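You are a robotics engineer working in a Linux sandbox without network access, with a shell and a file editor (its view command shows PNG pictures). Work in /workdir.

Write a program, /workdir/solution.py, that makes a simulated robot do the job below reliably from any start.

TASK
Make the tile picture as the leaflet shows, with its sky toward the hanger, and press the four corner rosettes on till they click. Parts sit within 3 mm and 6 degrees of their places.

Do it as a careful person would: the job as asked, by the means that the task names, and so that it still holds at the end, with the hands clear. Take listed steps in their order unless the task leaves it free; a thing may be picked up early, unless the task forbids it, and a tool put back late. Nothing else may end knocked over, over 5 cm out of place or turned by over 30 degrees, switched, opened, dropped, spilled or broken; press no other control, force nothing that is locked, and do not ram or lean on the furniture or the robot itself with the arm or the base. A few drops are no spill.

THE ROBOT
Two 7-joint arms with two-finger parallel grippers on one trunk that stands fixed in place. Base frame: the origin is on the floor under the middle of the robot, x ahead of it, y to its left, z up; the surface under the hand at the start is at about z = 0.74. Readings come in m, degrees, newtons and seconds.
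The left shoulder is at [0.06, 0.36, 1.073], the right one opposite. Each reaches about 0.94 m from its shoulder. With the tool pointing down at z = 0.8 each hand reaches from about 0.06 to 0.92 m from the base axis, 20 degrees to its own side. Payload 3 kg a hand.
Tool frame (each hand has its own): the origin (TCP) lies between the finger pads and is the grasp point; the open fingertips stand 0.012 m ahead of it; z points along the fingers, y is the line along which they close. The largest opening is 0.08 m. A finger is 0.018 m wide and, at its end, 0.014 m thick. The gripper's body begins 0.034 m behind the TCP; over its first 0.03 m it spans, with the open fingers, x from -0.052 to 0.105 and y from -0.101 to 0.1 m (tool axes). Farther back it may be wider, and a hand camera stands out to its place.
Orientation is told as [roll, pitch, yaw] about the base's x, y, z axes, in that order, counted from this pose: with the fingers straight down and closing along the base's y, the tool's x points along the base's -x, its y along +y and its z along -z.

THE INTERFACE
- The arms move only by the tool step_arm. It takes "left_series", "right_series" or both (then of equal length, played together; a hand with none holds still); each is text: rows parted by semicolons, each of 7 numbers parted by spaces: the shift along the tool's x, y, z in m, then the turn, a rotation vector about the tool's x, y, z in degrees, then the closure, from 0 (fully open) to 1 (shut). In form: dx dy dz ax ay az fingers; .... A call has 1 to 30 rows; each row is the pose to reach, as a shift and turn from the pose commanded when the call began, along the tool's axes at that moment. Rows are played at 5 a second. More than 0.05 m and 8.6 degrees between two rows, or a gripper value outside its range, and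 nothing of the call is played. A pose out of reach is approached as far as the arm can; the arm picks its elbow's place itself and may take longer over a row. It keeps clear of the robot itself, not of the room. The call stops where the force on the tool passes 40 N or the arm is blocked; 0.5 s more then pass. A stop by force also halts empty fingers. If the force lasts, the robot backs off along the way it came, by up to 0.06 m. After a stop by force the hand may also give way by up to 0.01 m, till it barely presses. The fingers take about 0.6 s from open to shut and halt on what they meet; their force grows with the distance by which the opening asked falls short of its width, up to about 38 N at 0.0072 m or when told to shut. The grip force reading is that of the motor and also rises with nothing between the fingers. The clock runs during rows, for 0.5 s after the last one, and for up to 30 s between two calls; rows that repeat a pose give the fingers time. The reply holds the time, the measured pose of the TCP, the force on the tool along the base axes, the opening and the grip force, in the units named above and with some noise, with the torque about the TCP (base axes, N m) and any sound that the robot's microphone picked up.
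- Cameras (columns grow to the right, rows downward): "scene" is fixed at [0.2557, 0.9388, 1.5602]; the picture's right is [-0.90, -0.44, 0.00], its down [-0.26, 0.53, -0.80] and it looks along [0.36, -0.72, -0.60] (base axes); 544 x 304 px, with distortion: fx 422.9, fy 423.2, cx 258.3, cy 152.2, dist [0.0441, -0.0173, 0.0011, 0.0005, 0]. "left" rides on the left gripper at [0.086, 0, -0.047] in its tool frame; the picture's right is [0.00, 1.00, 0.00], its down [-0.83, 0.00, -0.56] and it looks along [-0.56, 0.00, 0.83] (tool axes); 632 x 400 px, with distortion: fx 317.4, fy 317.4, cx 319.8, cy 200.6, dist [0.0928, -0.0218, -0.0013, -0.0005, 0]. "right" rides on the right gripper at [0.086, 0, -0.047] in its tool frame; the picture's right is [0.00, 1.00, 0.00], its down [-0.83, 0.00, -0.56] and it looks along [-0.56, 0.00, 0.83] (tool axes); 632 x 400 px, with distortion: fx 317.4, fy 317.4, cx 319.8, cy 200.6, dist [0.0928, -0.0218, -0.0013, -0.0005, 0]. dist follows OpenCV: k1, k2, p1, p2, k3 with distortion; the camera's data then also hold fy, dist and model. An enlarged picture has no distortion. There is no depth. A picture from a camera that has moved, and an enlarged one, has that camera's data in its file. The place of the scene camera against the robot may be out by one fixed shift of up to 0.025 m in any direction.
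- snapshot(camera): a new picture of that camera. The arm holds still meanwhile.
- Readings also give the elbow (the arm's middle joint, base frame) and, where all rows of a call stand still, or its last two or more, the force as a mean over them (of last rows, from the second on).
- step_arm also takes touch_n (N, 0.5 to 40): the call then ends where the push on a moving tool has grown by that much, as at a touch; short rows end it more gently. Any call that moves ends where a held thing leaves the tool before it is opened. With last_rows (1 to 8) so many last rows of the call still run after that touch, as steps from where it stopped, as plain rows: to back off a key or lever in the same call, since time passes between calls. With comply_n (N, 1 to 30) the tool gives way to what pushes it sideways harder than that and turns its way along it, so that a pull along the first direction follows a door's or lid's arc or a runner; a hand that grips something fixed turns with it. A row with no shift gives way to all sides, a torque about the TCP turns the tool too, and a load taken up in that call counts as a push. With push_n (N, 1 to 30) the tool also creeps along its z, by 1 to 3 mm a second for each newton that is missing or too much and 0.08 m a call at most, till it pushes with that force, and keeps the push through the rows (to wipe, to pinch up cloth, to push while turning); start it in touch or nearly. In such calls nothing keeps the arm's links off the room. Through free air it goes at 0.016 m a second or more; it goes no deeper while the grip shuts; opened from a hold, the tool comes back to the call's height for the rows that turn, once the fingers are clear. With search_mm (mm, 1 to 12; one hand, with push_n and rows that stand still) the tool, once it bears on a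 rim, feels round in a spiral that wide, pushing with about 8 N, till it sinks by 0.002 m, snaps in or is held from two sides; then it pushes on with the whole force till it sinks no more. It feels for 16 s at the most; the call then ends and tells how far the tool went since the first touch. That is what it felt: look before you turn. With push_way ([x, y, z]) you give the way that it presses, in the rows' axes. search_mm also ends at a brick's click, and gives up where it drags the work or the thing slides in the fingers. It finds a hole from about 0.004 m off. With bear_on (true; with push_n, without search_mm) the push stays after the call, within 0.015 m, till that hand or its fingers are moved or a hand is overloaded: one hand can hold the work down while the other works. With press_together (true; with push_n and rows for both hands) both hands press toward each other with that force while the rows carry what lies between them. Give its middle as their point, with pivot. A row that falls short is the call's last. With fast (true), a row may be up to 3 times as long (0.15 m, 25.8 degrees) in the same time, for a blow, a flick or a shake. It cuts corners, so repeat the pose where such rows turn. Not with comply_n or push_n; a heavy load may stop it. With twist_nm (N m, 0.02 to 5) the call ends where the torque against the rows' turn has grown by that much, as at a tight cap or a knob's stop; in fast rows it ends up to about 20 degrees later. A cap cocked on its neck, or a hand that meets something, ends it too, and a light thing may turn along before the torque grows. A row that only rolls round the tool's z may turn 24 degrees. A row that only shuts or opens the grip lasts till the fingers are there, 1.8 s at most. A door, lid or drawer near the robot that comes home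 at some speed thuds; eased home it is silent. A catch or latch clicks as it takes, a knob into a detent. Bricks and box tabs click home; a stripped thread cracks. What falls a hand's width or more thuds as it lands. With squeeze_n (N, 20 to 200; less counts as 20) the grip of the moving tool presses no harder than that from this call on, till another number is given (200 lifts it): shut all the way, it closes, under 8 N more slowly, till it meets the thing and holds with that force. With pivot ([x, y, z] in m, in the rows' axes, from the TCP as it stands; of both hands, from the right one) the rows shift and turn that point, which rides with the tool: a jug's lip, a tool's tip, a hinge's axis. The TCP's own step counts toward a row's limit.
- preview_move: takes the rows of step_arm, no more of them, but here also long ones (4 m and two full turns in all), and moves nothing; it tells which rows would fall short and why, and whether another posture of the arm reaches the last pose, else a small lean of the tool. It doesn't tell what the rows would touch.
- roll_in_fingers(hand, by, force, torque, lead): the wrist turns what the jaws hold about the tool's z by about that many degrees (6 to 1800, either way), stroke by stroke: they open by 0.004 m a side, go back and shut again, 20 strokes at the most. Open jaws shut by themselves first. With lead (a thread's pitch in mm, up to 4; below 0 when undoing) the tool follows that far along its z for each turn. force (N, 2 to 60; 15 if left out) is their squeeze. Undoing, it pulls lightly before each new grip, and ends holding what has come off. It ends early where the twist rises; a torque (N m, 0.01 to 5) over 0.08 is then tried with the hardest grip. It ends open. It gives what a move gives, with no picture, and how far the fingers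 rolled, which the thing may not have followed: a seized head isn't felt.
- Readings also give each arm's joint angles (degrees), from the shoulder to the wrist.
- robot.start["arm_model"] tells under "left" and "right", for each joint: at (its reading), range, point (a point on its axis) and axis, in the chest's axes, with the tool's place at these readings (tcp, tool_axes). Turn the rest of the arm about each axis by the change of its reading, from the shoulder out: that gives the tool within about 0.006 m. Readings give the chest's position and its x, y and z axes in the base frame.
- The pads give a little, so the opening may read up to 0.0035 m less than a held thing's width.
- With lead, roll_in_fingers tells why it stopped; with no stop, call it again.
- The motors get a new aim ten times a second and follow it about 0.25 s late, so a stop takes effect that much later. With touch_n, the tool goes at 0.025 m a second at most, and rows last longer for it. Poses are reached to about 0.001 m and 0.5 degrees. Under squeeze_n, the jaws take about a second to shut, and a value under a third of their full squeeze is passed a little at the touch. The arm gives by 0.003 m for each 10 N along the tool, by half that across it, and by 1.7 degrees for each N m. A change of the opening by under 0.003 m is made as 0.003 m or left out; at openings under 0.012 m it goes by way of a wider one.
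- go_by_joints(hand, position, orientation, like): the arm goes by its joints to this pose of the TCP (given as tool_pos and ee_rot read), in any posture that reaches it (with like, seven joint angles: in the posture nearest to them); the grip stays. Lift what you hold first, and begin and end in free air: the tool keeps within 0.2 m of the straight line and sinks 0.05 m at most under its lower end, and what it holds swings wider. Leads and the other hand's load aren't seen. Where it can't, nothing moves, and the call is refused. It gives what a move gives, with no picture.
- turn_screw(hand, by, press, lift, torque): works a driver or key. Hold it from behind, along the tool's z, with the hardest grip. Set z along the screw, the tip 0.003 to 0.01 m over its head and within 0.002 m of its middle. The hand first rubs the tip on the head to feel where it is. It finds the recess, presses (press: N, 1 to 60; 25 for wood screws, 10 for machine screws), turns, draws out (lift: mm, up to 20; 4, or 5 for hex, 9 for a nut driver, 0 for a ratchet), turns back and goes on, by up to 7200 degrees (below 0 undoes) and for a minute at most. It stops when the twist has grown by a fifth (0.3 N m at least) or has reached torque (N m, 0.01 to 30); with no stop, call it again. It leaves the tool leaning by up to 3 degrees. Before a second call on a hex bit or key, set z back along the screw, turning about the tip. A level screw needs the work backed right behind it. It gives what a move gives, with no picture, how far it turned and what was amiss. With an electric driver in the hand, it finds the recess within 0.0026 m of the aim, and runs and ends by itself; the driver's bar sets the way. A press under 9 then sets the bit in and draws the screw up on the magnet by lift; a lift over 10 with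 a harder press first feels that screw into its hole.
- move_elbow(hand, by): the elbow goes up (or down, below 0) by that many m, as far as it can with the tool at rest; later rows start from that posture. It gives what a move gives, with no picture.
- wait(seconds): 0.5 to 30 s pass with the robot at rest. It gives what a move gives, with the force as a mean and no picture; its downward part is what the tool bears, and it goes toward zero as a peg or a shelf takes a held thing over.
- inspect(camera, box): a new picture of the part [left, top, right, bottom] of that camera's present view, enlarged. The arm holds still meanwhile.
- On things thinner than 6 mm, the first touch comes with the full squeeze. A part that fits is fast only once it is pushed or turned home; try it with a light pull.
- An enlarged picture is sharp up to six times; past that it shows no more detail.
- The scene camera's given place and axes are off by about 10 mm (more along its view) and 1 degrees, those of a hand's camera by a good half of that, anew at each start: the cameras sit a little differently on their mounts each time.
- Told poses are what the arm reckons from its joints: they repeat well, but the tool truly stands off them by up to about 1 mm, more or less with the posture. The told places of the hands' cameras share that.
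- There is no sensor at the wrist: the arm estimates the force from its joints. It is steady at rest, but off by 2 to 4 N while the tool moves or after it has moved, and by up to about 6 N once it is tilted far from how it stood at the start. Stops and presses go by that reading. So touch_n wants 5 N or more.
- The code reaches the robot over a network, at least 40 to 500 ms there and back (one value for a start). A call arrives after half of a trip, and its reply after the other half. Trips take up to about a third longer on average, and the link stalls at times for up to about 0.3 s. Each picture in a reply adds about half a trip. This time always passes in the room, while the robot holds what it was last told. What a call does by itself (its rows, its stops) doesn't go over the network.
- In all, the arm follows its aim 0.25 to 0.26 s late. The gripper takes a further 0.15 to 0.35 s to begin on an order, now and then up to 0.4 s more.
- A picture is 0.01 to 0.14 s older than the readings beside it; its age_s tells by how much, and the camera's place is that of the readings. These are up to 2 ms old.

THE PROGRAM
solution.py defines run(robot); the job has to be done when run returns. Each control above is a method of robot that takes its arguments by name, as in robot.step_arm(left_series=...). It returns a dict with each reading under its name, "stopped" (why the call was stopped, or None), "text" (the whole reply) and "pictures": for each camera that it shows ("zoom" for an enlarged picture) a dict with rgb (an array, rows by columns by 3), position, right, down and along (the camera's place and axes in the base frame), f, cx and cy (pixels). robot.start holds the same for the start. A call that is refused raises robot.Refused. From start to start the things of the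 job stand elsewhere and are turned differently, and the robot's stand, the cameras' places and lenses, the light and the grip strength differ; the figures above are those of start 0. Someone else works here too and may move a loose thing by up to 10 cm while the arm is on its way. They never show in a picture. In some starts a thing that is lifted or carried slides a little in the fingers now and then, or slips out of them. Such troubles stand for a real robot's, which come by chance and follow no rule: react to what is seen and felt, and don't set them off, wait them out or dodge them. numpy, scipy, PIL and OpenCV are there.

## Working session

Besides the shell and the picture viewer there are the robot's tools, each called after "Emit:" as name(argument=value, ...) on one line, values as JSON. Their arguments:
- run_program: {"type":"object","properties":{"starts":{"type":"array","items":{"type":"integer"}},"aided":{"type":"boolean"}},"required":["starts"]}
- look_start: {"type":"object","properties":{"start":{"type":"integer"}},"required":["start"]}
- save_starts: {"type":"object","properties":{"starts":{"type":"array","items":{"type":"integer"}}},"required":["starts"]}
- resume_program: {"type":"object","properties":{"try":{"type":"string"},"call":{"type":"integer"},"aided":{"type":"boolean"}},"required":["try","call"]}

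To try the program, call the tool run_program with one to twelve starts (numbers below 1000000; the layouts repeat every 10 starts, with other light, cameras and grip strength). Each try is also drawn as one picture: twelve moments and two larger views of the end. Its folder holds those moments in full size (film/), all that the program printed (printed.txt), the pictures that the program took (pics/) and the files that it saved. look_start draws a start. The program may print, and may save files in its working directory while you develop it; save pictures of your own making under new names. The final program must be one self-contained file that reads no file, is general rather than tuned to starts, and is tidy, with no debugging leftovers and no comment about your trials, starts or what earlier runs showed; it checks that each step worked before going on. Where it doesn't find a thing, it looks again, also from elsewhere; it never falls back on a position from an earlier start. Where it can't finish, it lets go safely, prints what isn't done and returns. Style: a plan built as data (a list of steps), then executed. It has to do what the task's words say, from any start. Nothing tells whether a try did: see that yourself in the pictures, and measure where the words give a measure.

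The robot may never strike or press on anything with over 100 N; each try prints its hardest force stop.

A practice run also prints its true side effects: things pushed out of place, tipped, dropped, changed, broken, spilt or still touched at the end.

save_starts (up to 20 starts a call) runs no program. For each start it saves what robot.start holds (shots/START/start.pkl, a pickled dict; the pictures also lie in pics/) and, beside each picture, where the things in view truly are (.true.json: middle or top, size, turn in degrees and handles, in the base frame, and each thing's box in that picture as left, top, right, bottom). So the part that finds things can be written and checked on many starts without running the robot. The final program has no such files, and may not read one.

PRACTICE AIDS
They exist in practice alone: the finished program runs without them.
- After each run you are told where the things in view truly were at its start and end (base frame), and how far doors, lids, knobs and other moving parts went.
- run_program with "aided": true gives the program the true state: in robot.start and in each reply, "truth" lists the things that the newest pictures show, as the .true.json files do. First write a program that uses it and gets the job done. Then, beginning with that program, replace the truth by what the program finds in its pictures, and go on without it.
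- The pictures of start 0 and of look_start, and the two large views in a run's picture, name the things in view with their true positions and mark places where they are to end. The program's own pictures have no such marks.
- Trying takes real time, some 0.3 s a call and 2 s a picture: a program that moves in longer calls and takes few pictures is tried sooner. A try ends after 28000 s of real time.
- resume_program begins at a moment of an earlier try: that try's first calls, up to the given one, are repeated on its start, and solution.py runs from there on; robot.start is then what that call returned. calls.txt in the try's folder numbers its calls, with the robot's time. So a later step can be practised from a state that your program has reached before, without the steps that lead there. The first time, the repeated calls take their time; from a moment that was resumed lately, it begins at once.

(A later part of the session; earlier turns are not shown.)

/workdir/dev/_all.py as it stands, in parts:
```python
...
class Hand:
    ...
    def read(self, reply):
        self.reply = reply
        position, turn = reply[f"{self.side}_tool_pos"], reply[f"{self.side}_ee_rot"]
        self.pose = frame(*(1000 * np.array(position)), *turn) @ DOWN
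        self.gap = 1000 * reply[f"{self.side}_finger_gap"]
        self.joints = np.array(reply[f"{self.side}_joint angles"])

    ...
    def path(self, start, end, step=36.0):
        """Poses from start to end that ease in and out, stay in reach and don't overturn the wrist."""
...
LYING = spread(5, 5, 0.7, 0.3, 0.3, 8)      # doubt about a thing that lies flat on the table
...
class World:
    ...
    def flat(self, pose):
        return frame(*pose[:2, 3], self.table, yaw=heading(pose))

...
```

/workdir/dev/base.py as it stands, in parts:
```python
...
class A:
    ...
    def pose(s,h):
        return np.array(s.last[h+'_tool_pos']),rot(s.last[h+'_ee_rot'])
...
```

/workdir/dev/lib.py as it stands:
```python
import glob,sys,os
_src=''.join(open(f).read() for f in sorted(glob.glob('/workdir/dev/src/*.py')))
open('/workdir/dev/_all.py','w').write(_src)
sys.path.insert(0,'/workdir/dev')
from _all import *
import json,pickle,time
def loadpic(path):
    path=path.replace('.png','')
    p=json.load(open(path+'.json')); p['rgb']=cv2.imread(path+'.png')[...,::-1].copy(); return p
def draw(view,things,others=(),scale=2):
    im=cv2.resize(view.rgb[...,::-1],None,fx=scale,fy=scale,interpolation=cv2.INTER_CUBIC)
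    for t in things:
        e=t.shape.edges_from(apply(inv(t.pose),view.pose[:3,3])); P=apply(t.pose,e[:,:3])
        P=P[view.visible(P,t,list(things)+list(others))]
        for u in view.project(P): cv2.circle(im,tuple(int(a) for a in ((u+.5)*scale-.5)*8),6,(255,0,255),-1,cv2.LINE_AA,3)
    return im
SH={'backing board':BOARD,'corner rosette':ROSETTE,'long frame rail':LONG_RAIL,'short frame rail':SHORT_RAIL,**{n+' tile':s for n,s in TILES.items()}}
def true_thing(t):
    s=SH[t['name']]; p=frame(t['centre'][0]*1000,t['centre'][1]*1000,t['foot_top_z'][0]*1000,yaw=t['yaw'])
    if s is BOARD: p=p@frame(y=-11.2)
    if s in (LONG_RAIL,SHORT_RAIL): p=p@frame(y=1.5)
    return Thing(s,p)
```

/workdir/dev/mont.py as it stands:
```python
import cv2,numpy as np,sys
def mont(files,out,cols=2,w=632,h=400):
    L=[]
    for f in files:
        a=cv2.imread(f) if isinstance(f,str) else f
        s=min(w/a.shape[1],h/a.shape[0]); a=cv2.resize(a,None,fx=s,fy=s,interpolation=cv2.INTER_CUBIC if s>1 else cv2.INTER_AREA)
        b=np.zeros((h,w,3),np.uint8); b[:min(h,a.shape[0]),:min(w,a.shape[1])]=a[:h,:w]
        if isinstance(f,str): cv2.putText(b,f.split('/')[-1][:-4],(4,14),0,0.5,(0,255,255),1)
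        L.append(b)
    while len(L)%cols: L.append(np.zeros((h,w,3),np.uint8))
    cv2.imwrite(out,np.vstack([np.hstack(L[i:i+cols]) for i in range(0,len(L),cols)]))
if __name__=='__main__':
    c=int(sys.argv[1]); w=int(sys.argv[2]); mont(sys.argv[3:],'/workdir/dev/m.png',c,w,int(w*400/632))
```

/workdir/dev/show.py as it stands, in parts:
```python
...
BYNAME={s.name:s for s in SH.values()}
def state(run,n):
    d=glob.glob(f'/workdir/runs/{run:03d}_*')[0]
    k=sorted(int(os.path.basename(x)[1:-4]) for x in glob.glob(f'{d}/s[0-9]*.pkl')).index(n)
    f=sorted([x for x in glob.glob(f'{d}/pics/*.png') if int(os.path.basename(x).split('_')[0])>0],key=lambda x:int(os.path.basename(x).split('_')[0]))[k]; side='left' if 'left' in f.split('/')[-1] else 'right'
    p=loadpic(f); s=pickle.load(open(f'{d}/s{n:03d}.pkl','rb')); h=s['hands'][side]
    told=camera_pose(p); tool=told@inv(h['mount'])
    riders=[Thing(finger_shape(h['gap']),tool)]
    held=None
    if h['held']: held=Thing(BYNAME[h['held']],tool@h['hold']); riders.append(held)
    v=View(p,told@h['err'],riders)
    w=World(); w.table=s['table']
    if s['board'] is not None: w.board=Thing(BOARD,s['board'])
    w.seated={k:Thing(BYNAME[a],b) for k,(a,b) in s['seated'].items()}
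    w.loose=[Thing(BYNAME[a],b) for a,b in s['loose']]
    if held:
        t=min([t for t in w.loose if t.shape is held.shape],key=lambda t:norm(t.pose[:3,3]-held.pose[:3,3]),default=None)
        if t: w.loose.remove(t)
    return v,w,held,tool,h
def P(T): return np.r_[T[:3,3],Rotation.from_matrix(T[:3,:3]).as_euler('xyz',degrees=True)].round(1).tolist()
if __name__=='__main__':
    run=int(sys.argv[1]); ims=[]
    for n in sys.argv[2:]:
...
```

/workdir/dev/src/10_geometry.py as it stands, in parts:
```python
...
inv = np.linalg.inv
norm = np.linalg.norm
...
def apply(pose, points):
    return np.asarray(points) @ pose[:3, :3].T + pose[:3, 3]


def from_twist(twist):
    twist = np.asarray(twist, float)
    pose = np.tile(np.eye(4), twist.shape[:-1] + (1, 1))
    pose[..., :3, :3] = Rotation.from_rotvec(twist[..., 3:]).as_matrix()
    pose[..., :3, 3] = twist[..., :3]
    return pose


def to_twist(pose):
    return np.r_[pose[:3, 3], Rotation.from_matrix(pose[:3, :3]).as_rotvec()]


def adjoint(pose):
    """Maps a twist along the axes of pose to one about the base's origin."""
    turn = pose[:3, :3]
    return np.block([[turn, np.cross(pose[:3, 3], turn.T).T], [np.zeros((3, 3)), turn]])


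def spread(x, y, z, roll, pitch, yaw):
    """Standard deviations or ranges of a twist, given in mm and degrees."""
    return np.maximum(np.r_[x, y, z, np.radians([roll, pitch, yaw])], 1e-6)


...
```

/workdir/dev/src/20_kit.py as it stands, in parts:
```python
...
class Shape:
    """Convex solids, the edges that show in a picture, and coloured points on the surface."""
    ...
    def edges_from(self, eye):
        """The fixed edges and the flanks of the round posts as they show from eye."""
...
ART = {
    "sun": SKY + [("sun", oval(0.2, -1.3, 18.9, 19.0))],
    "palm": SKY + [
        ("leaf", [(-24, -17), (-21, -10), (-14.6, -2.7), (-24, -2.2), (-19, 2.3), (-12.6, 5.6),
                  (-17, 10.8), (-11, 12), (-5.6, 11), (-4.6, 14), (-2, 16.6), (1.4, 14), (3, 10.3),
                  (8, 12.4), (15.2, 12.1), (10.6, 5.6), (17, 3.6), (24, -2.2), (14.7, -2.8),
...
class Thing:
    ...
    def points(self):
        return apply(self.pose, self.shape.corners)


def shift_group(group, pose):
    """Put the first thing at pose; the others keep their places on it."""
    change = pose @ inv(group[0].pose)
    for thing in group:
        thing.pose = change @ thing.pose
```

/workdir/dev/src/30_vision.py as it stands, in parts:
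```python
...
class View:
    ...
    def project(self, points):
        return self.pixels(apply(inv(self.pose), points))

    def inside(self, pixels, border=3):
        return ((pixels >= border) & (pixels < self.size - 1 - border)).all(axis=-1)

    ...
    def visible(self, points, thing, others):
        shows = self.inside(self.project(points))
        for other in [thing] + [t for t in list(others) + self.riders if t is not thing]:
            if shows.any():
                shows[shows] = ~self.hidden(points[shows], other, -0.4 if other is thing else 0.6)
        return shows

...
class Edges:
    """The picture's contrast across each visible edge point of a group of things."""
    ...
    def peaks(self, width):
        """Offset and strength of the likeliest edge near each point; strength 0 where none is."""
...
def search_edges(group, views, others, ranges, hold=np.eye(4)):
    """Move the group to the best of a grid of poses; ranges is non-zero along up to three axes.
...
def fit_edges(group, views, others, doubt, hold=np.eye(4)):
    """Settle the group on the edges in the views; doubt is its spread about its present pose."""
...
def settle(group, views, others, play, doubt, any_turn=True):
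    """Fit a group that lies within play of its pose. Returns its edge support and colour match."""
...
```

Emit:
run_program(starts=[0,1], aided=true)

```text
start 0: the program ran to its end; ended at 594 s after 257 calls; force stops 0; side effects: none; picture: runs/009_start0/film.png
truly, at the start (base frame, m): backing board middle [0.718, -0.069, 0.751], turned 85.0 degrees; sun tile middle [0.865, 0.121, 0.745], turned -25.0 degrees; palm tile middle [0.702, 0.337, 0.745], turned -150.0 degrees; cloud tile middle [0.848, 0.269, 0.745], turned 88.0 degrees; boat tile middle [0.76, 0.082, 0.745], turned 179.0 degrees; trunk tile middle [0.799, 0.398, 0.745], turned 105.0 degrees; hut tile middle [0.699, 0.196, 0.745], turned -26.0 degrees; long frame rail middle [0.695, -0.288, 0.749], turned 93.0 degrees; long frame rail middle [0.602, -0.39, 0.749], turned -47.0 degrees; short frame rail middle [0.762, -0.315, 0.749], turned 81.0 degrees; short frame rail middle [0.846, -0.319, 0.749], turned -49.0 degrees; corner rosette middle [0.766, 0.249, 0.756], turned -117.0 degrees; corner rosette middle [0.582, -0.012, 0.756], turned -156.0 degrees; corner rosette middle [0.599, 0.275, 0.756], turned 87.0 degrees; corner rosette middle [0.857, -0.106, 0.756], turned -123.0 degrees
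truly, at the end (base frame, m): backing board middle [0.685, -0.077, 0.751], turned 100.0 degrees; sun tile middle [0.68, -0.128, 0.756], turned 100.0 degrees; palm tile middle [0.672, -0.08, 0.756], turned 100.0 degrees; cloud tile middle [0.664, -0.032, 0.756], turned 100.0 degrees; boat tile middle [0.728, -0.12, 0.756], turned 100.0 degrees; trunk tile middle [0.72, -0.072, 0.756], turned 100.0 degrees; hut tile middle [0.712, -0.025, 0.756], turned 99.0 degrees; long frame rail middle [0.695, -0.288, 0.749], turned 93.0 degrees; long frame rail middle [0.602, -0.39, 0.749], turned -47.0 degrees; short frame rail middle [0.762, -0.315, 0.749], turned 81.0 degrees; short frame rail middle [0.846, -0.319, 0.749], turned -49.0 degrees; corner rosette middle [0.766, 0.249, 0.756], turned -117.0 degrees; corner rosette middle [0.582, -0.012, 0.756], turned -156.0 degrees; corner rosette middle [0.599, 0.275, 0.756], turned 87.0 degrees; corner rosette middle [0.857, -0.106, 0.756], turned -123.0 degrees
sun tile: the sun tile does not sit right
top rail: no hand has room to seat the top rail
top rail: no hand has room to seat the top rail
top rail: no hand has room to seat the top rail
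top rail: no hand has room to seat the top rail
top rail: no hand has room to seat the top rail
top rail: no hand has room to seat the top rail
top rail: no hand has room to seat the top rail
top rail: no hand has room to seat the top rail
Not done: top rail, bottom rail, left rail, right rail, top left rosette, top right rosette, bottom left rosette, bottom right rosette.
real 739 s, cpu 116 s left: ['top rail', 'bottom rail', 'left rail', 'right rail', 'top left rosette', 'top right rosette', 'bottom left rosette', 'bottom right rosette']

start 1: the program ran to its end; ended at 534 s after 236 calls; force stops 0; side effects: none; picture: runs/009_start1/film.png
truly, at the start (base frame, m): backing board middle [0.753, -0.077, 0.751], turned -22.0 degrees; sun tile middle [0.869, 0.105, 0.745], turned -141.0 degrees; palm tile middle [0.579, 0.097, 0.745], turned -73.0 degrees; cloud tile middle [0.693, 0.149, 0.745], turned 134.0 degrees; boat tile middle [0.718, 0.253, 0.745], turned 157.0 degrees; trunk tile middle [0.782, 0.075, 0.745], turned -4.0 degrees; hut tile middle [0.558, -0.019, 0.745], turned 156.0 degrees; long frame rail middle [0.585, -0.154, 0.749], turned 102.0 degrees; long frame rail middle [0.644, -0.39, 0.749], turned -70.0 degrees; short frame rail middle [0.9, -0.446, 0.749], turned -168.0 degrees; short frame rail middle [0.744, -0.281, 0.749], turned -3.0 degrees; corner rosette middle [0.597, 0.346, 0.756], turned 90.0 degrees; corner rosette middle [0.728, 0.433, 0.756], turned -22.0 degrees; corner rosette middle [0.903, 0.257, 0.756], turned -33.0 degrees; corner rosette middle [0.582, 0.224, 0.756], turned 172.0 degrees
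truly, at the end (base frame, m): backing board middle [0.708, -0.065, 0.751], turned -65.0 degrees; sun tile middle [0.699, -0.015, 0.756], turned -64.0 degrees; palm tile middle [0.72, -0.059, 0.756], turned -65.0 degrees; cloud tile middle [0.739, -0.103, 0.756], turned -66.0 degrees; boat tile middle [0.656, -0.036, 0.756], turned -65.0 degrees; trunk tile middle [0.676, -0.079, 0.756], turned -64.0 degrees; hut tile middle [0.558, -0.019, 0.745], turned 156.0 degrees; long frame rail middle [0.585, -0.154, 0.749], turned 102.0 degrees; long frame rail middle [0.644, -0.39, 0.749], turned -70.0 degrees; short frame rail middle [0.9, -0.446, 0.749], turned -168.0 degrees; short frame rail middle [0.744, -0.281, 0.749], turned -3.0 degrees; corner rosette middle [0.597, 0.346, 0.756], turned 90.0 degrees; corner rosette middle [0.728, 0.433, 0.756], turned -22.0 degrees; corner rosette middle [0.582, 0.224, 0.756], turned 172.0 degrees
sun tile: the board is not where it was
sun tile: there is no way to move the sun tile
sun tile: there is no way to move the sun tile
sun tile: there is no way to move the sun tile
sun tile: there is no way to move the sun tile
trunk tile: the sun tile does not sit right
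sun tile: there is no way to move the sun tile
sun tile: there is no way to move the sun tile
sun tile: there is no way to move the sun tile
Not done: sun tile, hut tile, top rail, bottom rail, left rail, right rail, top left rosette, top right rosette, bottom left rosette, bottom right rosette.
real 716 s, cpu 150 s left: ['sun tile', 'hut tile', 'top rail', 'bottom rail', 'left rail', 'right rail', 'top left rosette', 'top right rosette', 'bottom left rosette', 'bottom right rosette']
```

```bash
cd /workdir/runs/009_start0; grep -v '^   #' log.txt | grep -v "confirm board True\|take_stock" | cut -c1-150 | head -90
```

```text
> advance ======== sun tile
> take board
< take ('board', 'right', [85.0, 44.1, 26.8, 0.0, -0.0, 0.0], 34.7) 0.2s
  TRUTH {'name': 'backing board', 'centre': [0.688, -0.074, 0.751], 'yaw': 99.0, 'tilt': 0, 'foot_top_z': [0.74, 0.763]}
> move_part sun tile
> take sun tile
< confirm sun tile True [0.88, 0.79] [864.4, 120.0, 740.5, 0.0, -0.1, -25.4]
< take ('sun tile', 'left', [-1.7, 0.0, 14.9, 0.0, 15.0, 180.0], 47.199999999999996) 1.3s
> set_down [665.0, 112.0, 740.4, 0.0, 0.0, -30.0]
  TRUTH {'name': 'sun tile', 'centre': [0.665, 0.112, 0.77], 'yaw': -30.0, 'tilt': 0, 'foot_top_z': [0.765, 0.775]}
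< measure_hold ([0.3, -0.31, -0.04, -0.05, -0.04, 0.0], 0.73) 0.1s
> take sun tile
  TRUTH {'name': 'sun tile', 'centre': [0.664, 0.112, 0.745], 'yaw': -30.0, 'tilt': 0, 'foot_top_z': [0.74, 0.75]}
  TRUTH {'name': 'hut tile', 'centre': [0.767, 0.183, 0.745], 'yaw': -30.0, 'tilt': 0, 'foot_top_z': [0.74, 0.75]}
< confirm sun tile True [0.93, 0.76] [664.4, 113.2, 739.6, -0.2, -0.0, -29.7]
< take ('sun tile', 'right', [-0.0, -12.8, 15.7, 0.0, -0.0, 90.0], 47.199999999999996) 0.7s
> seat right
  TRUTH {'name': 'sun tile', 'centre': [0.683, -0.124, 0.784], 'yaw': 99.0, 'tilt': 1, 'foot_top_z': [0.778, 0.789]}
< measure_hold ([-0.84, -0.03, 0.31, -0.06, -2.73, 0.09], 0.8) 0.1s
  TRUTH {'name': 'sun tile', 'centre': [0.686, -0.122, 0.756], 'yaw': 100.0, 'tilt': 0, 'foot_top_z': [0.751, 0.761]}
< sits ('sun tile', False, 0.93, [1.93, -4.44, -0.08], 0.6, 0.6) 0.1s
< sits ('sun tile', False, 0.97, [1.91, -4.4, -0.05], 0.4, 0.5) 0.1s
< sits ('sun tile', False, 0.92, [1.86, -4.38, -0.15], 0.6, 0.3) 0.1s
!! TROUBLE advance the sun tile does not sit right
< confirm hut tile False [0.03, 0.19] [698.7, 194.8, 740.1, 0.1, -0.1, -25.8]
> advance ======== sun tile
> take sun tile
< confirm sun tile True [0.9, 0.69] [686.5, -120.9, 750.7, -0.1, -0.1, 99.8]
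< take ('sun tile', 'right', [-0.0, -13.6, 16.9, 0.0, -0.0, -90.0], 46.800000000000004) 0.7s
> seat right
< measure_hold ([-0.24, -0.59, -0.21, 0.07, -0.04, 0.44], 0.78) 0.2s
< sits ('sun tile', True, 0.89, [2.99, -1.8, 0.33], 0.5, 0.6) 0.0s
> advance ======== palm tile
> take palm tile
< confirm palm tile True [0.86, 0.82] [702.3, 336.7, 740.4, 0.0, -0.1, -149.8]
< take ('palm tile', 'left', [-0.3, 0.0, 15.8, 0.0, -0.0, 180.0], 47.199999999999996) 0.7s
> seat left
  TRUTH {'name': 'palm tile', 'centre': [0.674, -0.076, 0.782], 'yaw': 99.0, 'tilt': 0, 'foot_top_z': [0.777, 0.787]}
< measure_hold ([-0.54, -0.0, -0.32, -0.03, -0.03, -0.2], 0.68) 0.2s
  TRUTH {'name': 'sun tile', 'centre': [0.684, -0.125, 0.756], 'yaw': 99.0, 'tilt': 0, 'foot_top_z': [0.751, 0.761]}
  TRUTH {'name': 'palm tile', 'centre': [0.676, -0.078, 0.756], 'yaw': 99.0, 'tilt': 0, 'foot_top_z': [0.751, 0.761]}
< sits ('sun tile', True, 0.97, [0.13, -1.96, 0.06], -0.3, 1.0) 0.1s
< sits ('palm tile', True, 0.86, [0.61, -2.22, 0.14], -0.6, 0.4) 0.1s
> advance ======== cloud tile
> take cloud tile
< confirm cloud tile True [0.92, 0.83] [848.4, 267.6, 740.6, -0.0, -0.0, 87.9]
< take ('cloud tile', 'left', [13.3, -0.0, 15.4, 0.0, -0.0, 180.0], 47.199999999999996) 0.5s
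> seat left
  TRUTH {'name': 'cloud tile', 'centre': [0.666, -0.03, 0.783], 'yaw': 99.0, 'tilt': 0, 'foot_top_z': [0.778, 0.788]}
< measure_hold ([-0.12, -0.61, 0.09, -0.03, -0.02, 0.21], 0.89) 0.1s
  TRUTH {'name': 'cloud tile', 'centre': [0.669, -0.03, 0.756], 'yaw': 99.0, 'tilt': 0, 'foot_top_z': [0.751, 0.761]}
< sits ('sun tile', True, 0.92, [-0.2, -1.87, -0.17], -0.4, 1.0) 0.1s
< sits ('palm tile', True, 0.88, [0.45, -2.12, 0.09], -0.3, 1.5) 0.1s
< sits ('cloud tile', True, 0.95, [0.62, -2.29, -0.12], 0.2, 0.3) 0.1s
> advance ======== boat tile
> move_part boat tile
> take boat tile
< confirm boat tile True [0.94, 0.69] [760.0, 79.9, 740.5, 0.0, -0.0, 179.2]
< take ('boat tile', 'left', [0.0, 0.3, 15.0, 0.0, -0.0, 90.0], 47.199999999999996) 1.4s
> set_down [680.0, 82.1, 740.4, 0.0, 0.0, 180.0]
  TRUTH {'name': 'boat tile', 'centre': [0.68, 0.084, 0.77], 'yaw': 180.0, 'tilt': 0, 'foot_top_z': [0.765, 0.775]}
< measure_hold ([0.51, -0.58, -0.12, 0.02, -0.06, 0.3], 0.91) 0.1s
> take boat tile
  TRUTH {'name': 'boat tile', 'centre': [0.681, 0.083, 0.745], 'yaw': -180.0, 'tilt': 0, 'foot_top_z': [0.74, 0.75]}
< confirm boat tile True [0.93, 0.74] [680.3, 84.1, 739.7, 0.1, 0.1, -179.6]
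< take ('boat tile', 'right', [0.0, 0.2, 17.0, 0.0, -0.0, -90.0], 46.800000000000004) 1.1s
> seat right
  TRUTH {'name': 'boat tile', 'centre': [0.729, -0.121, 0.784], 'yaw': 99.0, 'tilt': 0, 'foot_top_z': [0.779, 0.789]}
< measure_hold ([-0.59, -0.09, -0.18, 0.06, -0.03, -0.08], 0.84) 0.2s
  TRUTH {'name': 'sun tile', 'centre': [0.681, -0.126, 0.756], 'yaw': 99.0, 'tilt': 0, 'foot_top_z': [0.751, 0.761]}
  TRUTH {'name': 'boat tile', 'centre': [0.729, -0.116, 0.756], 'yaw': 99.0, 'tilt': 0, 'foot_top_z': [0.751, 0.761]}
< sits ('sun tile', True, 0.93, [0.09, 0.13, 0.03], 0.2, 1.5) 0.1s
< sits ('palm tile', True, 0.84, [0.54, -0.45, -0.29], -0.6, 1.5) 0.1s
< sits ('cloud tile', True, 0.98, [0.45, -2.36, -0.08], -0.5, 0.2) 0.1s
< sits ('boat tile', True, 0.94, [2.45, -0.47, -0.42], -0.3, 0.5) 0.1s
> advance ======== trunk tile
> take trunk tile
< confirm trunk tile True [0.93, 0.85] [800.4, 397.8, 740.5, -0.0, 0.1, 105.2]
< take ('trunk tile', 'left', [0.0, 13.2, 17.0, 0.0, -0.0, -90.0], 46.800000000000004) 0.7s
> seat left
  TRUTH {'name': 'trunk tile', 'centre': [0.722, -0.07, 0.783], 'yaw': 100.0, 'tilt': 0, 'foot_top_z': [0.777, 0.788]}
< measure_hold ([-0.78, -0.05, 0.15, 0.03, -0.0, 0.03], 0.79) 0.2s
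  TRUTH {'name': 'palm tile', 'centre': [0.673, -0.08, 0.756], 'yaw': 99.0, 'tilt': 0, 'foot_top_z': [0.751, 0.761]}
  TRUTH {'name': 'boat tile', 'centre': [0.728, -0.119, 0.756], 'yaw': 99.0, 'tilt': 0, 'foot_top_z': [0.751, 0.761]}
  TRUTH {'name': 'trunk tile', 'centre': [0.721, -0.072, 0.756], 'yaw': 99.0, 'tilt': 0, 'foot_top_z': [0.751, 0.761]}
< sits ('sun tile', True, 0.9, [0.01, -0.25, -0.08], 0.3, 2.1) 0.0s
< sits ('palm tile', True, 0.92, [0.07, -0.29, 0.85], 0.3, 1.6) 0.0s
< sits ('cloud tile', True, 0.96, [1.12, -1.26, -0.58], -1.8, 0.7) 0.0s
< sits ('boat tile', True, 0.93, [0.01, -0.3, -0.55], -0.3, 0.7) 0.0s
< sits ('trunk tile', True, 0.95, [0.57, -0.59, -0.7], 0.5, 0.2) 0.0s
```

```bash
cd /workdir/runs/009_start1; grep -v '^   #' log.txt | grep -v "TRUTH" | cut -c1-170 | head -48
```

```text
< confirm board True [0.7, 0.79] [748.8, -87.7, 739.7, 0.2, -0.2, -22.2]
< take_stock (False, 739.77, [('right', [-1.63, -2.97, 0.87, -0.34, -0.3, 0.03]), ('left', [-3.62, 3.41, -11.94, -0.05, -0.36, -0.46])], 'missing', ['hut tile'], [('board
< confirm board True [0.69, 0.79] [748.7, -87.7, 739.9, 0.1, -0.1, -22.2]
< take_stock (False, 739.77, [('right', [-1.63, -2.97, 0.87, -0.34, -0.3, 0.03]), ('left', [-3.62, 3.41, -11.94, -0.05, -0.36, -0.46])], 'missing', ['hut tile'], [('board
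< confirm board True [0.67, 0.79] [748.7, -87.8, 739.8, 0.2, -0.2, -22.2]
< take_stock (True, 739.77, [('right', [-1.63, -2.97, 0.87, -0.34, -0.3, 0.03]), ('left', [-3.62, 3.41, -11.94, -0.05, -0.36, -0.46])], 'missing', [], [('board', [748.7, 
> advance ======== sun tile
> take board
< confirm board False [0.17, 0.5] [748.7, -87.8, 739.8, 0.2, -0.2, -22.2]
!! TROUBLE take the board is not where it was
< confirm board False [0.13, 0.55] [748.7, -87.8, 739.8, 0.2, -0.2, -22.2]
< take_stock (True, 739.77, [('right', [-1.63, -2.97, 0.87, -0.34, -0.3, 0.03]), ('left', [-3.62, 3.41, -11.94, -0.05, -0.36, -0.46])], 'missing', [], [('board', [715.2, 
> advance ======== sun tile
> take board
< confirm board True [0.77, 0.64] [715.4, -48.4, 739.6, 0.0, -0.0, -23.2]
< take ('board', 'right', [63.5, -60.8, 26.6, 0.0, -0.0, 90.0], 44.8) 0.4s
< confirm board True [0.85, 0.85] [698.6, -74.5, 740.3, 0.2, 0.0, -64.2]
> move_part sun tile
> take sun tile
< take False 0.3s
!! TROUBLE move_part there is no way to move the sun tile
< confirm board True [0.75, 0.76] [698.6, -74.5, 740.0, 0.2, 0.1, -64.1]
< take_stock (True, 739.77, [('right', [-1.63, -2.97, 0.87, -0.34, -0.3, 0.03]), ('left', [-3.62, 3.41, -11.94, -0.05, -0.36, -0.46])], 'missing', [], [('board', [698.6, 
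> advance ======== sun tile
> move_part sun tile
> take sun tile
< take False 0.4s
!! TROUBLE move_part there is no way to move the sun tile
< confirm board True [0.73, 0.76] [698.8, -74.6, 739.8, 0.1, 0.1, -64.2]
< take_stock (True, 739.77, [('right', [-1.63, -2.97, 0.87, -0.34, -0.3, 0.03]), ('left', [-3.62, 3.41, -11.94, -0.05, -0.36, -0.46])], 'missing', [], [('board', [698.8, 
> advance ======== sun tile
> move_part sun tile
> take sun tile
< take False 0.3s
!! TROUBLE move_part there is no way to move the sun tile
< confirm board True [0.74, 0.76] [698.9, -74.6, 739.9, 0.1, 0.1, -64.2]
< take_stock (True, 739.77, [('right', [-1.63, -2.97, 0.87, -0.34, -0.3, 0.03]), ('left', [-3.62, 3.41, -11.94, -0.05, -0.36, -0.46])], 'missing', [], [('board', [698.9, 
> advance ======== sun tile
> move_part sun tile
> take sun tile
< take False 0.4s
!! TROUBLE move_part there is no way to move the sun tile
< confirm board True [0.74, 0.76] [698.7, -74.5, 740.1, 0.1, 0.1, -64.1]
< take_stock (True, 739.77, [('right', [-1.63, -2.97, 0.87, -0.34, -0.3, 0.03]), ('left', [-3.62, 3.41, -11.94, -0.05, -0.36, -0.46])], 'missing', [], [('board', [698.7, 
> advance ======== sun tile
> move_part sun tile
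> take sun tile
< confirm sun tile True [0.96, 0.74] [869.1, 106.0, 739.7, 0.0, -0.0, -141.3]
```

```bash
cd /workdir/runs/009_start1; grep -v '^   #' log.txt | grep -v "TRUTH\|take_stock\|confirm board True" | cut -c1-170 | sed -n '30,200p' | grep -v "^> \|confirm.*True" | head -50; cd ../009_start0;  grep "sits" log.txt | tail -6; grep -o "J \[.*\]" log.txt | awk 'NR%9==0' | tr '\n' ' ' | sed 's/, /,/g'
```

```text
< take ('sun tile', 'left', [17.1, 0.0, 15.5, 0.0, 37.0, 0.0], 47.0) 1.2s
< measure_hold ([0.15, 0.49, -0.16, -0.08, -0.01, 0.09], 0.93) 0.1s
< take ('sun tile', 'left', [-0.0, -12.9, 15.1, 0.0, -0.0, 90.0], 47.0) 0.6s
< measure_hold ([-0.7, 0.89, 0.19, -0.1, 0.01, 0.28], 0.83) 0.1s
< sits ('sun tile', True, 0.97, [2.32, -2.6, -0.23], -0.1, 0.2) 0.1s
< take ('palm tile', 'right', [0.3, -0.0, 15.3, 0.0, -0.0, 180.0], 47.0) 0.7s
< measure_hold ([1.38, 0.31, -1.14, -0.02, -0.05, 0.02], 0.6) 0.1s
< sits ('sun tile', True, 0.96, [-0.38, -2.52, -0.75], -0.1, 0.8) 0.0s
< sits ('palm tile', True, 0.89, [0.57, -2.61, -0.41], -0.3, 1.2) 0.1s
< take ('cloud tile', 'left', [0.3, -0.0, 14.5, 0.0, -0.0, 180.0], 47.0) 1.4s
< measure_hold ([-0.76, 0.43, 0.06, 0.06, 0.02, 0.18], 0.9) 0.1s
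< take ('cloud tile', 'right', [12.7, 0.0, 15.5, 0.0, -0.0, 0.0], 47.0) 0.5s
< measure_hold ([0.17, 0.2, -0.63, 0.23, -0.05, -0.15], 0.78) 0.1s
< sits ('sun tile', True, 0.94, [-0.12, -2.32, -1.48], -0.1, 0.5) 0.1s
< sits ('palm tile', True, 0.9, [0.59, -2.57, -0.58], -0.6, 1.3) 0.1s
< sits ('cloud tile', True, 0.95, [0.18, -2.92, 0.2], -0.0, 0.9) 0.1s
< take ('boat tile', 'left', [0.0, 0.5, 17.1, 0.0, -0.0, -90.0], 46.6) 0.8s
< measure_hold ([0.58, 0.69, -0.52, -0.02, -0.04, 0.02], 0.84) 0.1s
< sits ('sun tile', True, 0.95, [-0.39, -0.26, -1.57], 0.1, 1.1) 0.1s
< sits ('palm tile', True, 0.88, [0.55, -0.51, -0.25], -0.7, 1.3) 0.1s
< sits ('cloud tile', True, 0.96, [0.26, -2.8, 0.26], -0.8, 1.4) 0.1s
< sits ('boat tile', True, 0.95, [0.65, -0.68, -0.82], 0.3, 0.8) 0.1s
< take ('trunk tile', 'left', [-0.0, -0.5, 16.9, 0.0, -0.0, -90.0], 46.6) 0.8s
< measure_hold ([-0.47, 0.84, -0.47, 0.04, -0.04, -0.26], 0.85) 0.2s
< sits ('sun tile', False, 0.95, [-0.46, -0.29, -2.14], 0.4, 1.4) 0.1s
< sits ('palm tile', True, 0.88, [0.51, -0.32, 1.58], -0.2, 0.8) 0.1s
< sits ('cloud tile', True, 0.97, [0.49, -1.96, 0.46], -1.9, 1.6) 0.0s
< sits ('boat tile', True, 0.94, [-0.13, -0.58, -0.9], -0.3, 1.1) 0.1s
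< sits ('trunk tile', True, 0.97, [0.58, -0.37, -0.75], 0.3, 0.4) 0.1s
< sits ('sun tile', False, 0.97, [0.75, 0.29, -2.24], 0.0, 1.0) 0.0s
< sits ('sun tile', False, 0.96, [-0.75, 1.0, -2.62], -0.1, 0.9) 0.1s
!! TROUBLE advance the sun tile does not sit right
< take False 0.9s
!! TROUBLE move_part there is no way to move the sun tile
< take False 0.7s
!! TROUBLE move_part there is no way to move the sun tile
< take False 1.1s
!! TROUBLE move_part there is no way to move the sun tile
< sits ('sun tile', True, 0.94, [-0.17, -0.52, -0.61], 0.6, 2.2) 0.0s
< sits ('palm tile', True, 0.88, [-0.06, 0.01, 1.52], 0.3, 1.7) 0.0s
< sits ('cloud tile', True, 0.95, [1.22, -0.53, -1.03], -0.3, 1.1) 0.0s
< sits ('boat tile', True, 0.91, [-0.01, -0.45, -0.71], -0.5, 0.6) 0.0s
< sits ('trunk tile', True, 0.95, [0.35, -0.72, -0.95], -0.1, 0.4) 0.1s
< sits ('hut tile', True, 0.92, [-0.0, 0.01, 0.12], -0.1, 0.9) 0.1s
J [-6,32,17,99,-1,50,-95] J [20,51,14,78,-13,51,-37] J [-11,8,-6,113,1,57,-17] J [5,45,14,110,-29,12,-167] J [-3,51,31,91,-34,46,-129] J [15,44,13,78,-15,70,-18] J [15,42,6,94,-6,44,14] J [15,48,5,93,-7,38,15] J [30,58,7,69,-8,52,-41] J [3,74,6,42,-6,62,-84] J [26,48,8,72,-4,57,-46] J [18,44,6,95,-7,40,-61] J [18,53,2,82,-2,44,12] J [5,57,-10,77,11,45,6] J [3,51,13,79,-13,49,-99] J [36,61,-9,67,9,52,35] J [13,36,4,66,2,94,17] J [-4,25,-1,83,-1,89,-5] J [11,36,7,66,1,94,18] J [0,9,-18,113,3,58,-19] 
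```

```bash
cd /workdir/dev; python3 - <<'E'
s=open('show.py').read()
s=s.replace("d=glob.glob(f'/workdir/runs/{run:03d}_*')[0]","d=rundir(run)")
s=s.replace("def state(run,n):","""def rundir(run):
    r,_,st=str(run).partition('_'); return glob.glob(f'/workdir/runs/{int(r):03d}_start{st or "*"}')[0]
def snaps(run): return sorted(int(os.path.basename(x)[1:-4]) for x in glob.glob(f'{rundir(run)}/s[0-9]*.pkl'))
def state(run,n):""").replace("run=int(sys.argv[1]);","run=sys.argv[1];")
open('show.py','w').write(s)
E
cat > collect.py <<'E'
# collect well-fitted (shape, view, pose, occluders) samples
from show import *
out=[]
for run in sys.argv[2:]:
    for n in snaps(run):
        if n<31: continue
        v,w,held,tool,h=state(run,n)
        if v.pose[2,3]>1020: continue
        if held: v.riders=v.riders[:1]
        oth=w.things+([held] if held else [])
        if w.board is not None and v.inside(v.project(w.board.points())).mean()>0.15:
            g=w.assembly; st=g[0].pose
            shift_group(g,w.flat(st)); s,c=settle(g,[v],oth,6,LYING,False)
            if s<0.55: continue
        for t in oth:
            if norm(t.pose[:3,3]-v.pose[:3,3])>270 or v.inside(v.project(t.points())).mean()<0.2: continue
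            if t is held: search_edges([t],[v],oth,spread(3,0,3,0,0,0),h['hold'])
            elif t is not w.board: search_edges([t],[v],oth,spread(4,4,0,0,0,4))
            s,cnt=fit_edges([t],[v],oth,spread(3,3,1,.5,.5,4))
            if s>0.62 and cnt>50: out.append((run,n,t.shape.name,t is held,t.pose,[(o.shape.name,o.pose) for o in oth if o is not t]))
pickle.dump(out,open(sys.argv[1],'wb'))
from collections import Counter; print(Counter((o[2],o[3]) for o in out))
E
export OMP_NUM_THREADS=1 OPENBLAS_NUM_THREADS=1; (python3 collect.py c1.pkl 9_0 9_1 & python3 collect.py c2.pkl 8; wait)
```

```text
Counter({('board', False): 24, ('palm tile', False): 18, ('boat tile', False): 15, ('sun tile', False): 15, ('cloud tile', False): 10, ('long rail', False): 9, ('boat tile', True): 8, ('short rail', True): 6, ('short rail', False): 5, ('rosette', False): 4, ('hut tile', False): 4, ('sun tile', True): 2, ('trunk tile', False): 1, ('palm tile', True): 1, ('long rail', True): 1})
Counter({('board', False): 34, ('sun tile', False): 25, ('boat tile', False): 20, ('palm tile', False): 20, ('cloud tile', False): 19, ('trunk tile', False): 14, ('hut tile', False): 10, ('rosette', False): 7, ('sun tile', True): 5, ('long rail', False): 3, ('cloud tile', True): 3, ('boat tile', True): 3, ('palm tile', True): 2, ('trunk tile', True): 2, ('hut tile', True): 1})
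```

```bash
cd /workdir/dev; cat > refine.py <<'E'
from show import *
import copy, functools
S=pickle.load(open('c1.pkl','rb'))+pickle.load(open('c2.pkl','rb'))
for f in glob.glob('c[3-9].pkl'): S+=pickle.load(open(f,'rb'))
@functools.lru_cache(200)
def getview(run,n):
    v=state(run,n)[0]; v.riders=v.riders[:1]; return v
def measure(v,shape,pose,oth,E,width):
    """E: local edges (n,6). returns idx, offset, weight, jac(pose local), pull(local)"""
    t=Thing(shape,pose); pts=apply(pose,E[:,:3]); base=apply(pose,E[:,6:9])
    vis=v.visible(base,t,oth); idx=np.flatnonzero(vis)
    fake=Shape('f',0); fake.edges=E[idx,:6]; fake.solids=[shape.corners]; r=v.riders; v.riders=[]
    e=Edges(v,[Thing(fake,pose)],[],int(2*width+1)); v.riders=r
    if e.count!=len(idx) or not e.count: return None
    off,st=e.peaks(width); w=e.weight*st/(1+(2*off/width)**2)
    return idx,off,w,e.jacobian@adjoint(pose),e.jacobian[:,:3]@pose[:3,:3]
def solve(samples,basis,K,prior,iters=6):
    th=np.zeros(K); poses=[s[4].copy() for s in samples]
    for it in range(iters):
        H=np.diag(prior**-2.); g=-th/prior**2; back=[]; rms=[]
        for k,(run,n,name,held,p0,oth) in enumerate(samples):
            v=getview(run,n); shape=BYNAME[name]; eye=apply(inv(poses[k]),v.pose[:3,3])
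            E0=shape.edges_from(eye); B=basis(shape,E0,eye); E=np.c_[E0[:,:3]+B@th,E0[:,3:],E0[:,:3]]
            m=measure(v,shape,poses[k],[Thing(BYNAME[a],b) for a,b in oth],E,(2.5,2,1.5,1.2,1.2,1.2,1.2,1.2)[it])
            if m is None: back.append(None); continue
            idx,off,w,J,pull=m; A=np.einsum('ni,nik->nk',pull,B[idx]); w=w/0.5**2/4
            d=spread(3,3,1.,.3,.3,4) if not held else spread(3,3,1.5,.5,1.5,3)
            Hp=J.T*w@J+np.diag(d**-2.); gp=J.T@(w*off)+to_twist(inv(poses[k])@p0)/d**2; C=J.T*w@A
            X=np.linalg.solve(Hp,np.c_[C,gp]); H+=A.T*w@A-C.T@X[:,:-1]; g+=A.T@(w*off)-C.T@X[:,-1]; back.append(X); rms.append(np.sqrt((w*off**2).sum()/w.sum()))
        dth=np.linalg.solve(H,g); th+=dth
        for k,X in enumerate(back):
            if X is not None: poses[k]=poses[k]@from_twist(X[:,-1]-X[:,:-1]@dth)
        print(it,np.mean(rms).round(3),abs(dth).max().round(2))
    return th,np.sqrt(np.diag(inv(H))),poses
E
cat > r_tile.py <<'E'
from refine import *
names=['top crease out','top sil out','bottom out','bottom dz','vert out']; slots={}
for n,layers in ART.items():
    for li,(c,o) in enumerate(layers):
        if c not in('haze','sky','zenith'):
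            o=np.asarray(o,float); slots[n+' tile',li]=(len(names),o,c)
            names+= [f'{n}{li}{k}' for k in range(4 if len(o)==24 else 2*len(o))]
K=len(names); cache={}
def artbasis(shape):
    E=shape.edges; B=np.zeros((len(E),3,K))
    for i,e in enumerate(E):
        if abs(e[2]-10)>1e-6: continue
        best=None
        for (n,li),(k,o,c) in slots.items():
            if n!=shape.name: continue
            for j in range(len(o)):
                a,b=o[j],o[(j+1)%len(o)]; t=np.clip((e[:2]-a)@(b-a)/norm(b-a)**2,0,1); d=norm(a+t*(b-a)-e[:2])
                if best is None or d<best[0]: best=d,k,o,j,t
        _,k,o,j,t=best
        if len(o)==24:
            u=(e[:2]-o.mean(0))/((o.max(0)-o.min(0))/2); B[i,0,k]=B[i,1,k+1]=1; B[i,0,k+2]=u[0]; B[i,1,k+3]=u[1]
        else:
            for jj,wt in((j,1-t),((j+1)%len(o),t)):
                for ax in(0,1):
                    if abs(o[jj,ax])<23.9: B[i,ax,k+2*jj+ax]=wt
    return B
def basis(shape,E,eye):
    if shape not in cache: cache[shape]=artbasis(shape)
    B=cache[shape].copy(); box=abs(E[:,2]-10)>1e-6
    out=np.where(abs(E[:,:2])>23.8,np.sign(E[:,:2]),0)*(1-abs(E[:,3:5])); vert=box&(abs(E[:,5])>.5)
    top=box&~vert&(E[:,2]>9); bot=box&~vert&(E[:,2]<1); facing=(out*(eye[:2]-E[:,:2])).sum(1)>0
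    B[top&facing,:2,0]=out[top&facing]; B[top&~facing,:2,1]=out[top&~facing]; B[bot,:2,2]=out[bot]; B[bot,2,3]=1; B[vert,:2,4]=out[vert]
    return B
T=[s for s in S if 'tile' in s[2]]
prior=np.full(K,0.6); prior[1]=0.02
th,sd,poses=solve(T,basis,K,prior,7)
print([(n,round(a,2),round(b,2)) for n,a,b in zip(names[:5],th.tolist(),sd.tolist())])
for (n,li),(k,o,c) in slots.items():
    if len(o)==24: print(n,c,'oval',(np.r_[o.mean(0),(o.max(0)-o.min(0))/2]+th[k:k+4]).round(1).tolist(),th[k:k+4].round(1))
    else: print(n,c,[tuple(x) for x in (o+th[k:k+2*len(o)].reshape(-1,2)).round(1).tolist()],abs(th[k:k+2*len(o)]).max().round(1))
for s,p in zip(T,poses):
    if s[3]: print(s[0],s[1],s[2],P(p)[3:5],end='; ')
E
export OMP_NUM_THREADS=1 OPENBLAS_NUM_THREADS=1; time python3 r_tile.py
```

```text
0 0.432 0.77
1 0.298 0.29
2 0.267 0.13
3 0.249 0.1
4 0.249 0.08
5 0.248 0.07
6 0.247 0.06
[('top crease out', 0.17, 0.02), ('top sil out', -0.04, 0.01), ('bottom out', 0.17, 0.04), ('bottom dz', 0.55, 0.04), ('vert out', -0.06, 0.02)]
sun tile sun oval [-0.2, -1.4, 18.9, 18.9] [-0.4 -0.1  0.  -0.1]
palm tile leaf [(-24.0, -17.9), (-21.0, -10.1), (-15.2, -3.4), (-24.0, -3.0), (-20.0, 2.1), (-13.1, 5.1), (-17.6, 10.4), (-11.0, 11.6), (-5.9, 10.9), (-4.9, 14.2), (-2.2, 16.4), (1.8, 14.0), (3.2, 10.4), (7.6, 12.4), (15.9, 11.9), (11.0, 5.4), (17.8, 3.3), (24.0, -2.8), (14.8, -3.4), (20.4, -9.8), (24.0, -17.8), (14.2, -13.2), (4.4, -5.7), (-4.1, -4.9), (-13.6, -12.7)] 1.0
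palm tile bark [(-2.4, -24.0), (3.7, -24.0), (1.7, -0.8), (-2.4, -1.5)] 0.7
palm tile bark oval [-2.6, -5.1, 3.5, 3.4] [ 0.  -0.5  0.3  0.2]
palm tile bark oval [3.8, -7.0, 3.2, 3.3] [ 0.  -0.5 -0.1 -0. ]
cloud tile white oval [-7.6, 7.2, 9.1, 5.4] [0.4 0.2 0.5 0. ]
cloud tile white oval [0.8, 9.6, 8.9, 7.9] [-0.2  0.1  0.3 -0. ]
cloud tile white oval [10.1, 6.7, 8.2, 5.0] [-0.3  0.1  0.2 -0. ]
boat tile sea [(-24.0, -24.0), (24.0, -24.0), (24.0, 21.0), (-24.0, 21.0)] 0.1
boat tile sand [(14.9, -24.0), (24.0, -24.0), (24.0, -4.1)] 0.1
boat tile white [(-2.7, 17.7), (9.2, -2.6), (-2.5, -2.6)] 0.3
boat tile white [(-3.8, 12.9), (-3.9, -2.6), (-12.2, -2.7)] 0.3
boat tile bark [(-14.4, -3.8), (10.8, -3.8), (6.0, -9.6), (-9.6, -9.6)] 0.5
trunk tile sea [(-24.0, -24.0), (24.0, -24.0), (24.0, 21.0), (-24.0, 20.9)] 0.2
trunk tile sand [(-24.0, -24.0), (24.0, -24.0), (24.0, 15.9), (-11.9, 12.4), (-22.0, 0.7), (-24.0, -3.8)] 0.3
trunk tile bark [(-7.3, -17.4), (2.8, -17.3), (4.2, 14.1), (3.6, 24.0), (-2.2, 24.0), (-2.5, 13.0)] 0.4
trunk tile bark oval [-13.5, -15.9, 3.1, 3.2] [ 0.2  0.2 -0.2 -0.1]
trunk tile bark oval [11.8, -13.0, 3.0, 3.2] [ 0.3  0.2 -0.3 -0.1]
hut tile sea [(-24.0, -24.0), (24.0, -24.0), (24.0, 20.8), (-24.0, 20.9)] 0.3
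hut tile sand [(-24.0, -24.0), (24.0, -24.0), (24.0, 14.5), (-19.0, 16.4), (-24.0, 16.1)] 0.2
hut tile red [(-17.1, -18.2), (16.9, -18.3), (16.8, 5.8), (20.7, 5.6), (-0.1, 20.9), (-20.8, 5.8), (-17.2, 5.6)] 0.4
hut tile white [(-4.9, -18.4), (4.8, -18.3), (4.8, -0.8), (-5.0, -0.8)] 0.3
9_0 49 sun tile [-0.4, 0.0]; 9_0 64 sun tile [0.8, 0.5]; 9_0 94 sun tile [-0.3, 0.1]; 9_0 111 palm tile [-0.1, 0.3]; 9_0 126 cloud tile [-0.3, -0.1]; 9_0 140 boat tile [0.3, 0.3]; 9_0 153 boat tile [-0.2, 0.1]; 9_0 169 trunk tile [-0.2, 0.3]; 9_0 185 hut tile [0.0, 0.3]; 9_1 108 sun tile [0.2, -0.5]; 9_1 119 sun tile [-0.2, 0.1]; 9_1 137 palm tile [0.2, 0.6]; 9_1 152 cloud tile [0.5, 0.1]; 9_1 166 cloud tile [0.4, -0.7]; 9_1 182 boat tile [-0.2, -0.2]; 9_1 196 trunk tile [-0.3, -0.1]; 8 55 sun tile [-0.3, 0.4]; 8 73 sun tile [0.8, 0.7]; 8 117 palm tile [-0.3, 0.6]; 8 137 boat tile [0.0, -0.1]; 8 153 boat tile [-0.1, 0.1]; 8 165 boat tile [0.2, -0.2]; 8 183 boat tile [0.1, 0.0]; 8 195 boat tile [0.5, -0.1]; 8 207 boat tile [0.4, 0.1]; 8 219 boat tile [0.4, -0.2]; 8 231 boat tile [0.2, -0.3]; 
real	0m10.862s
user	0m10.351s
sys	0m0.500s
```

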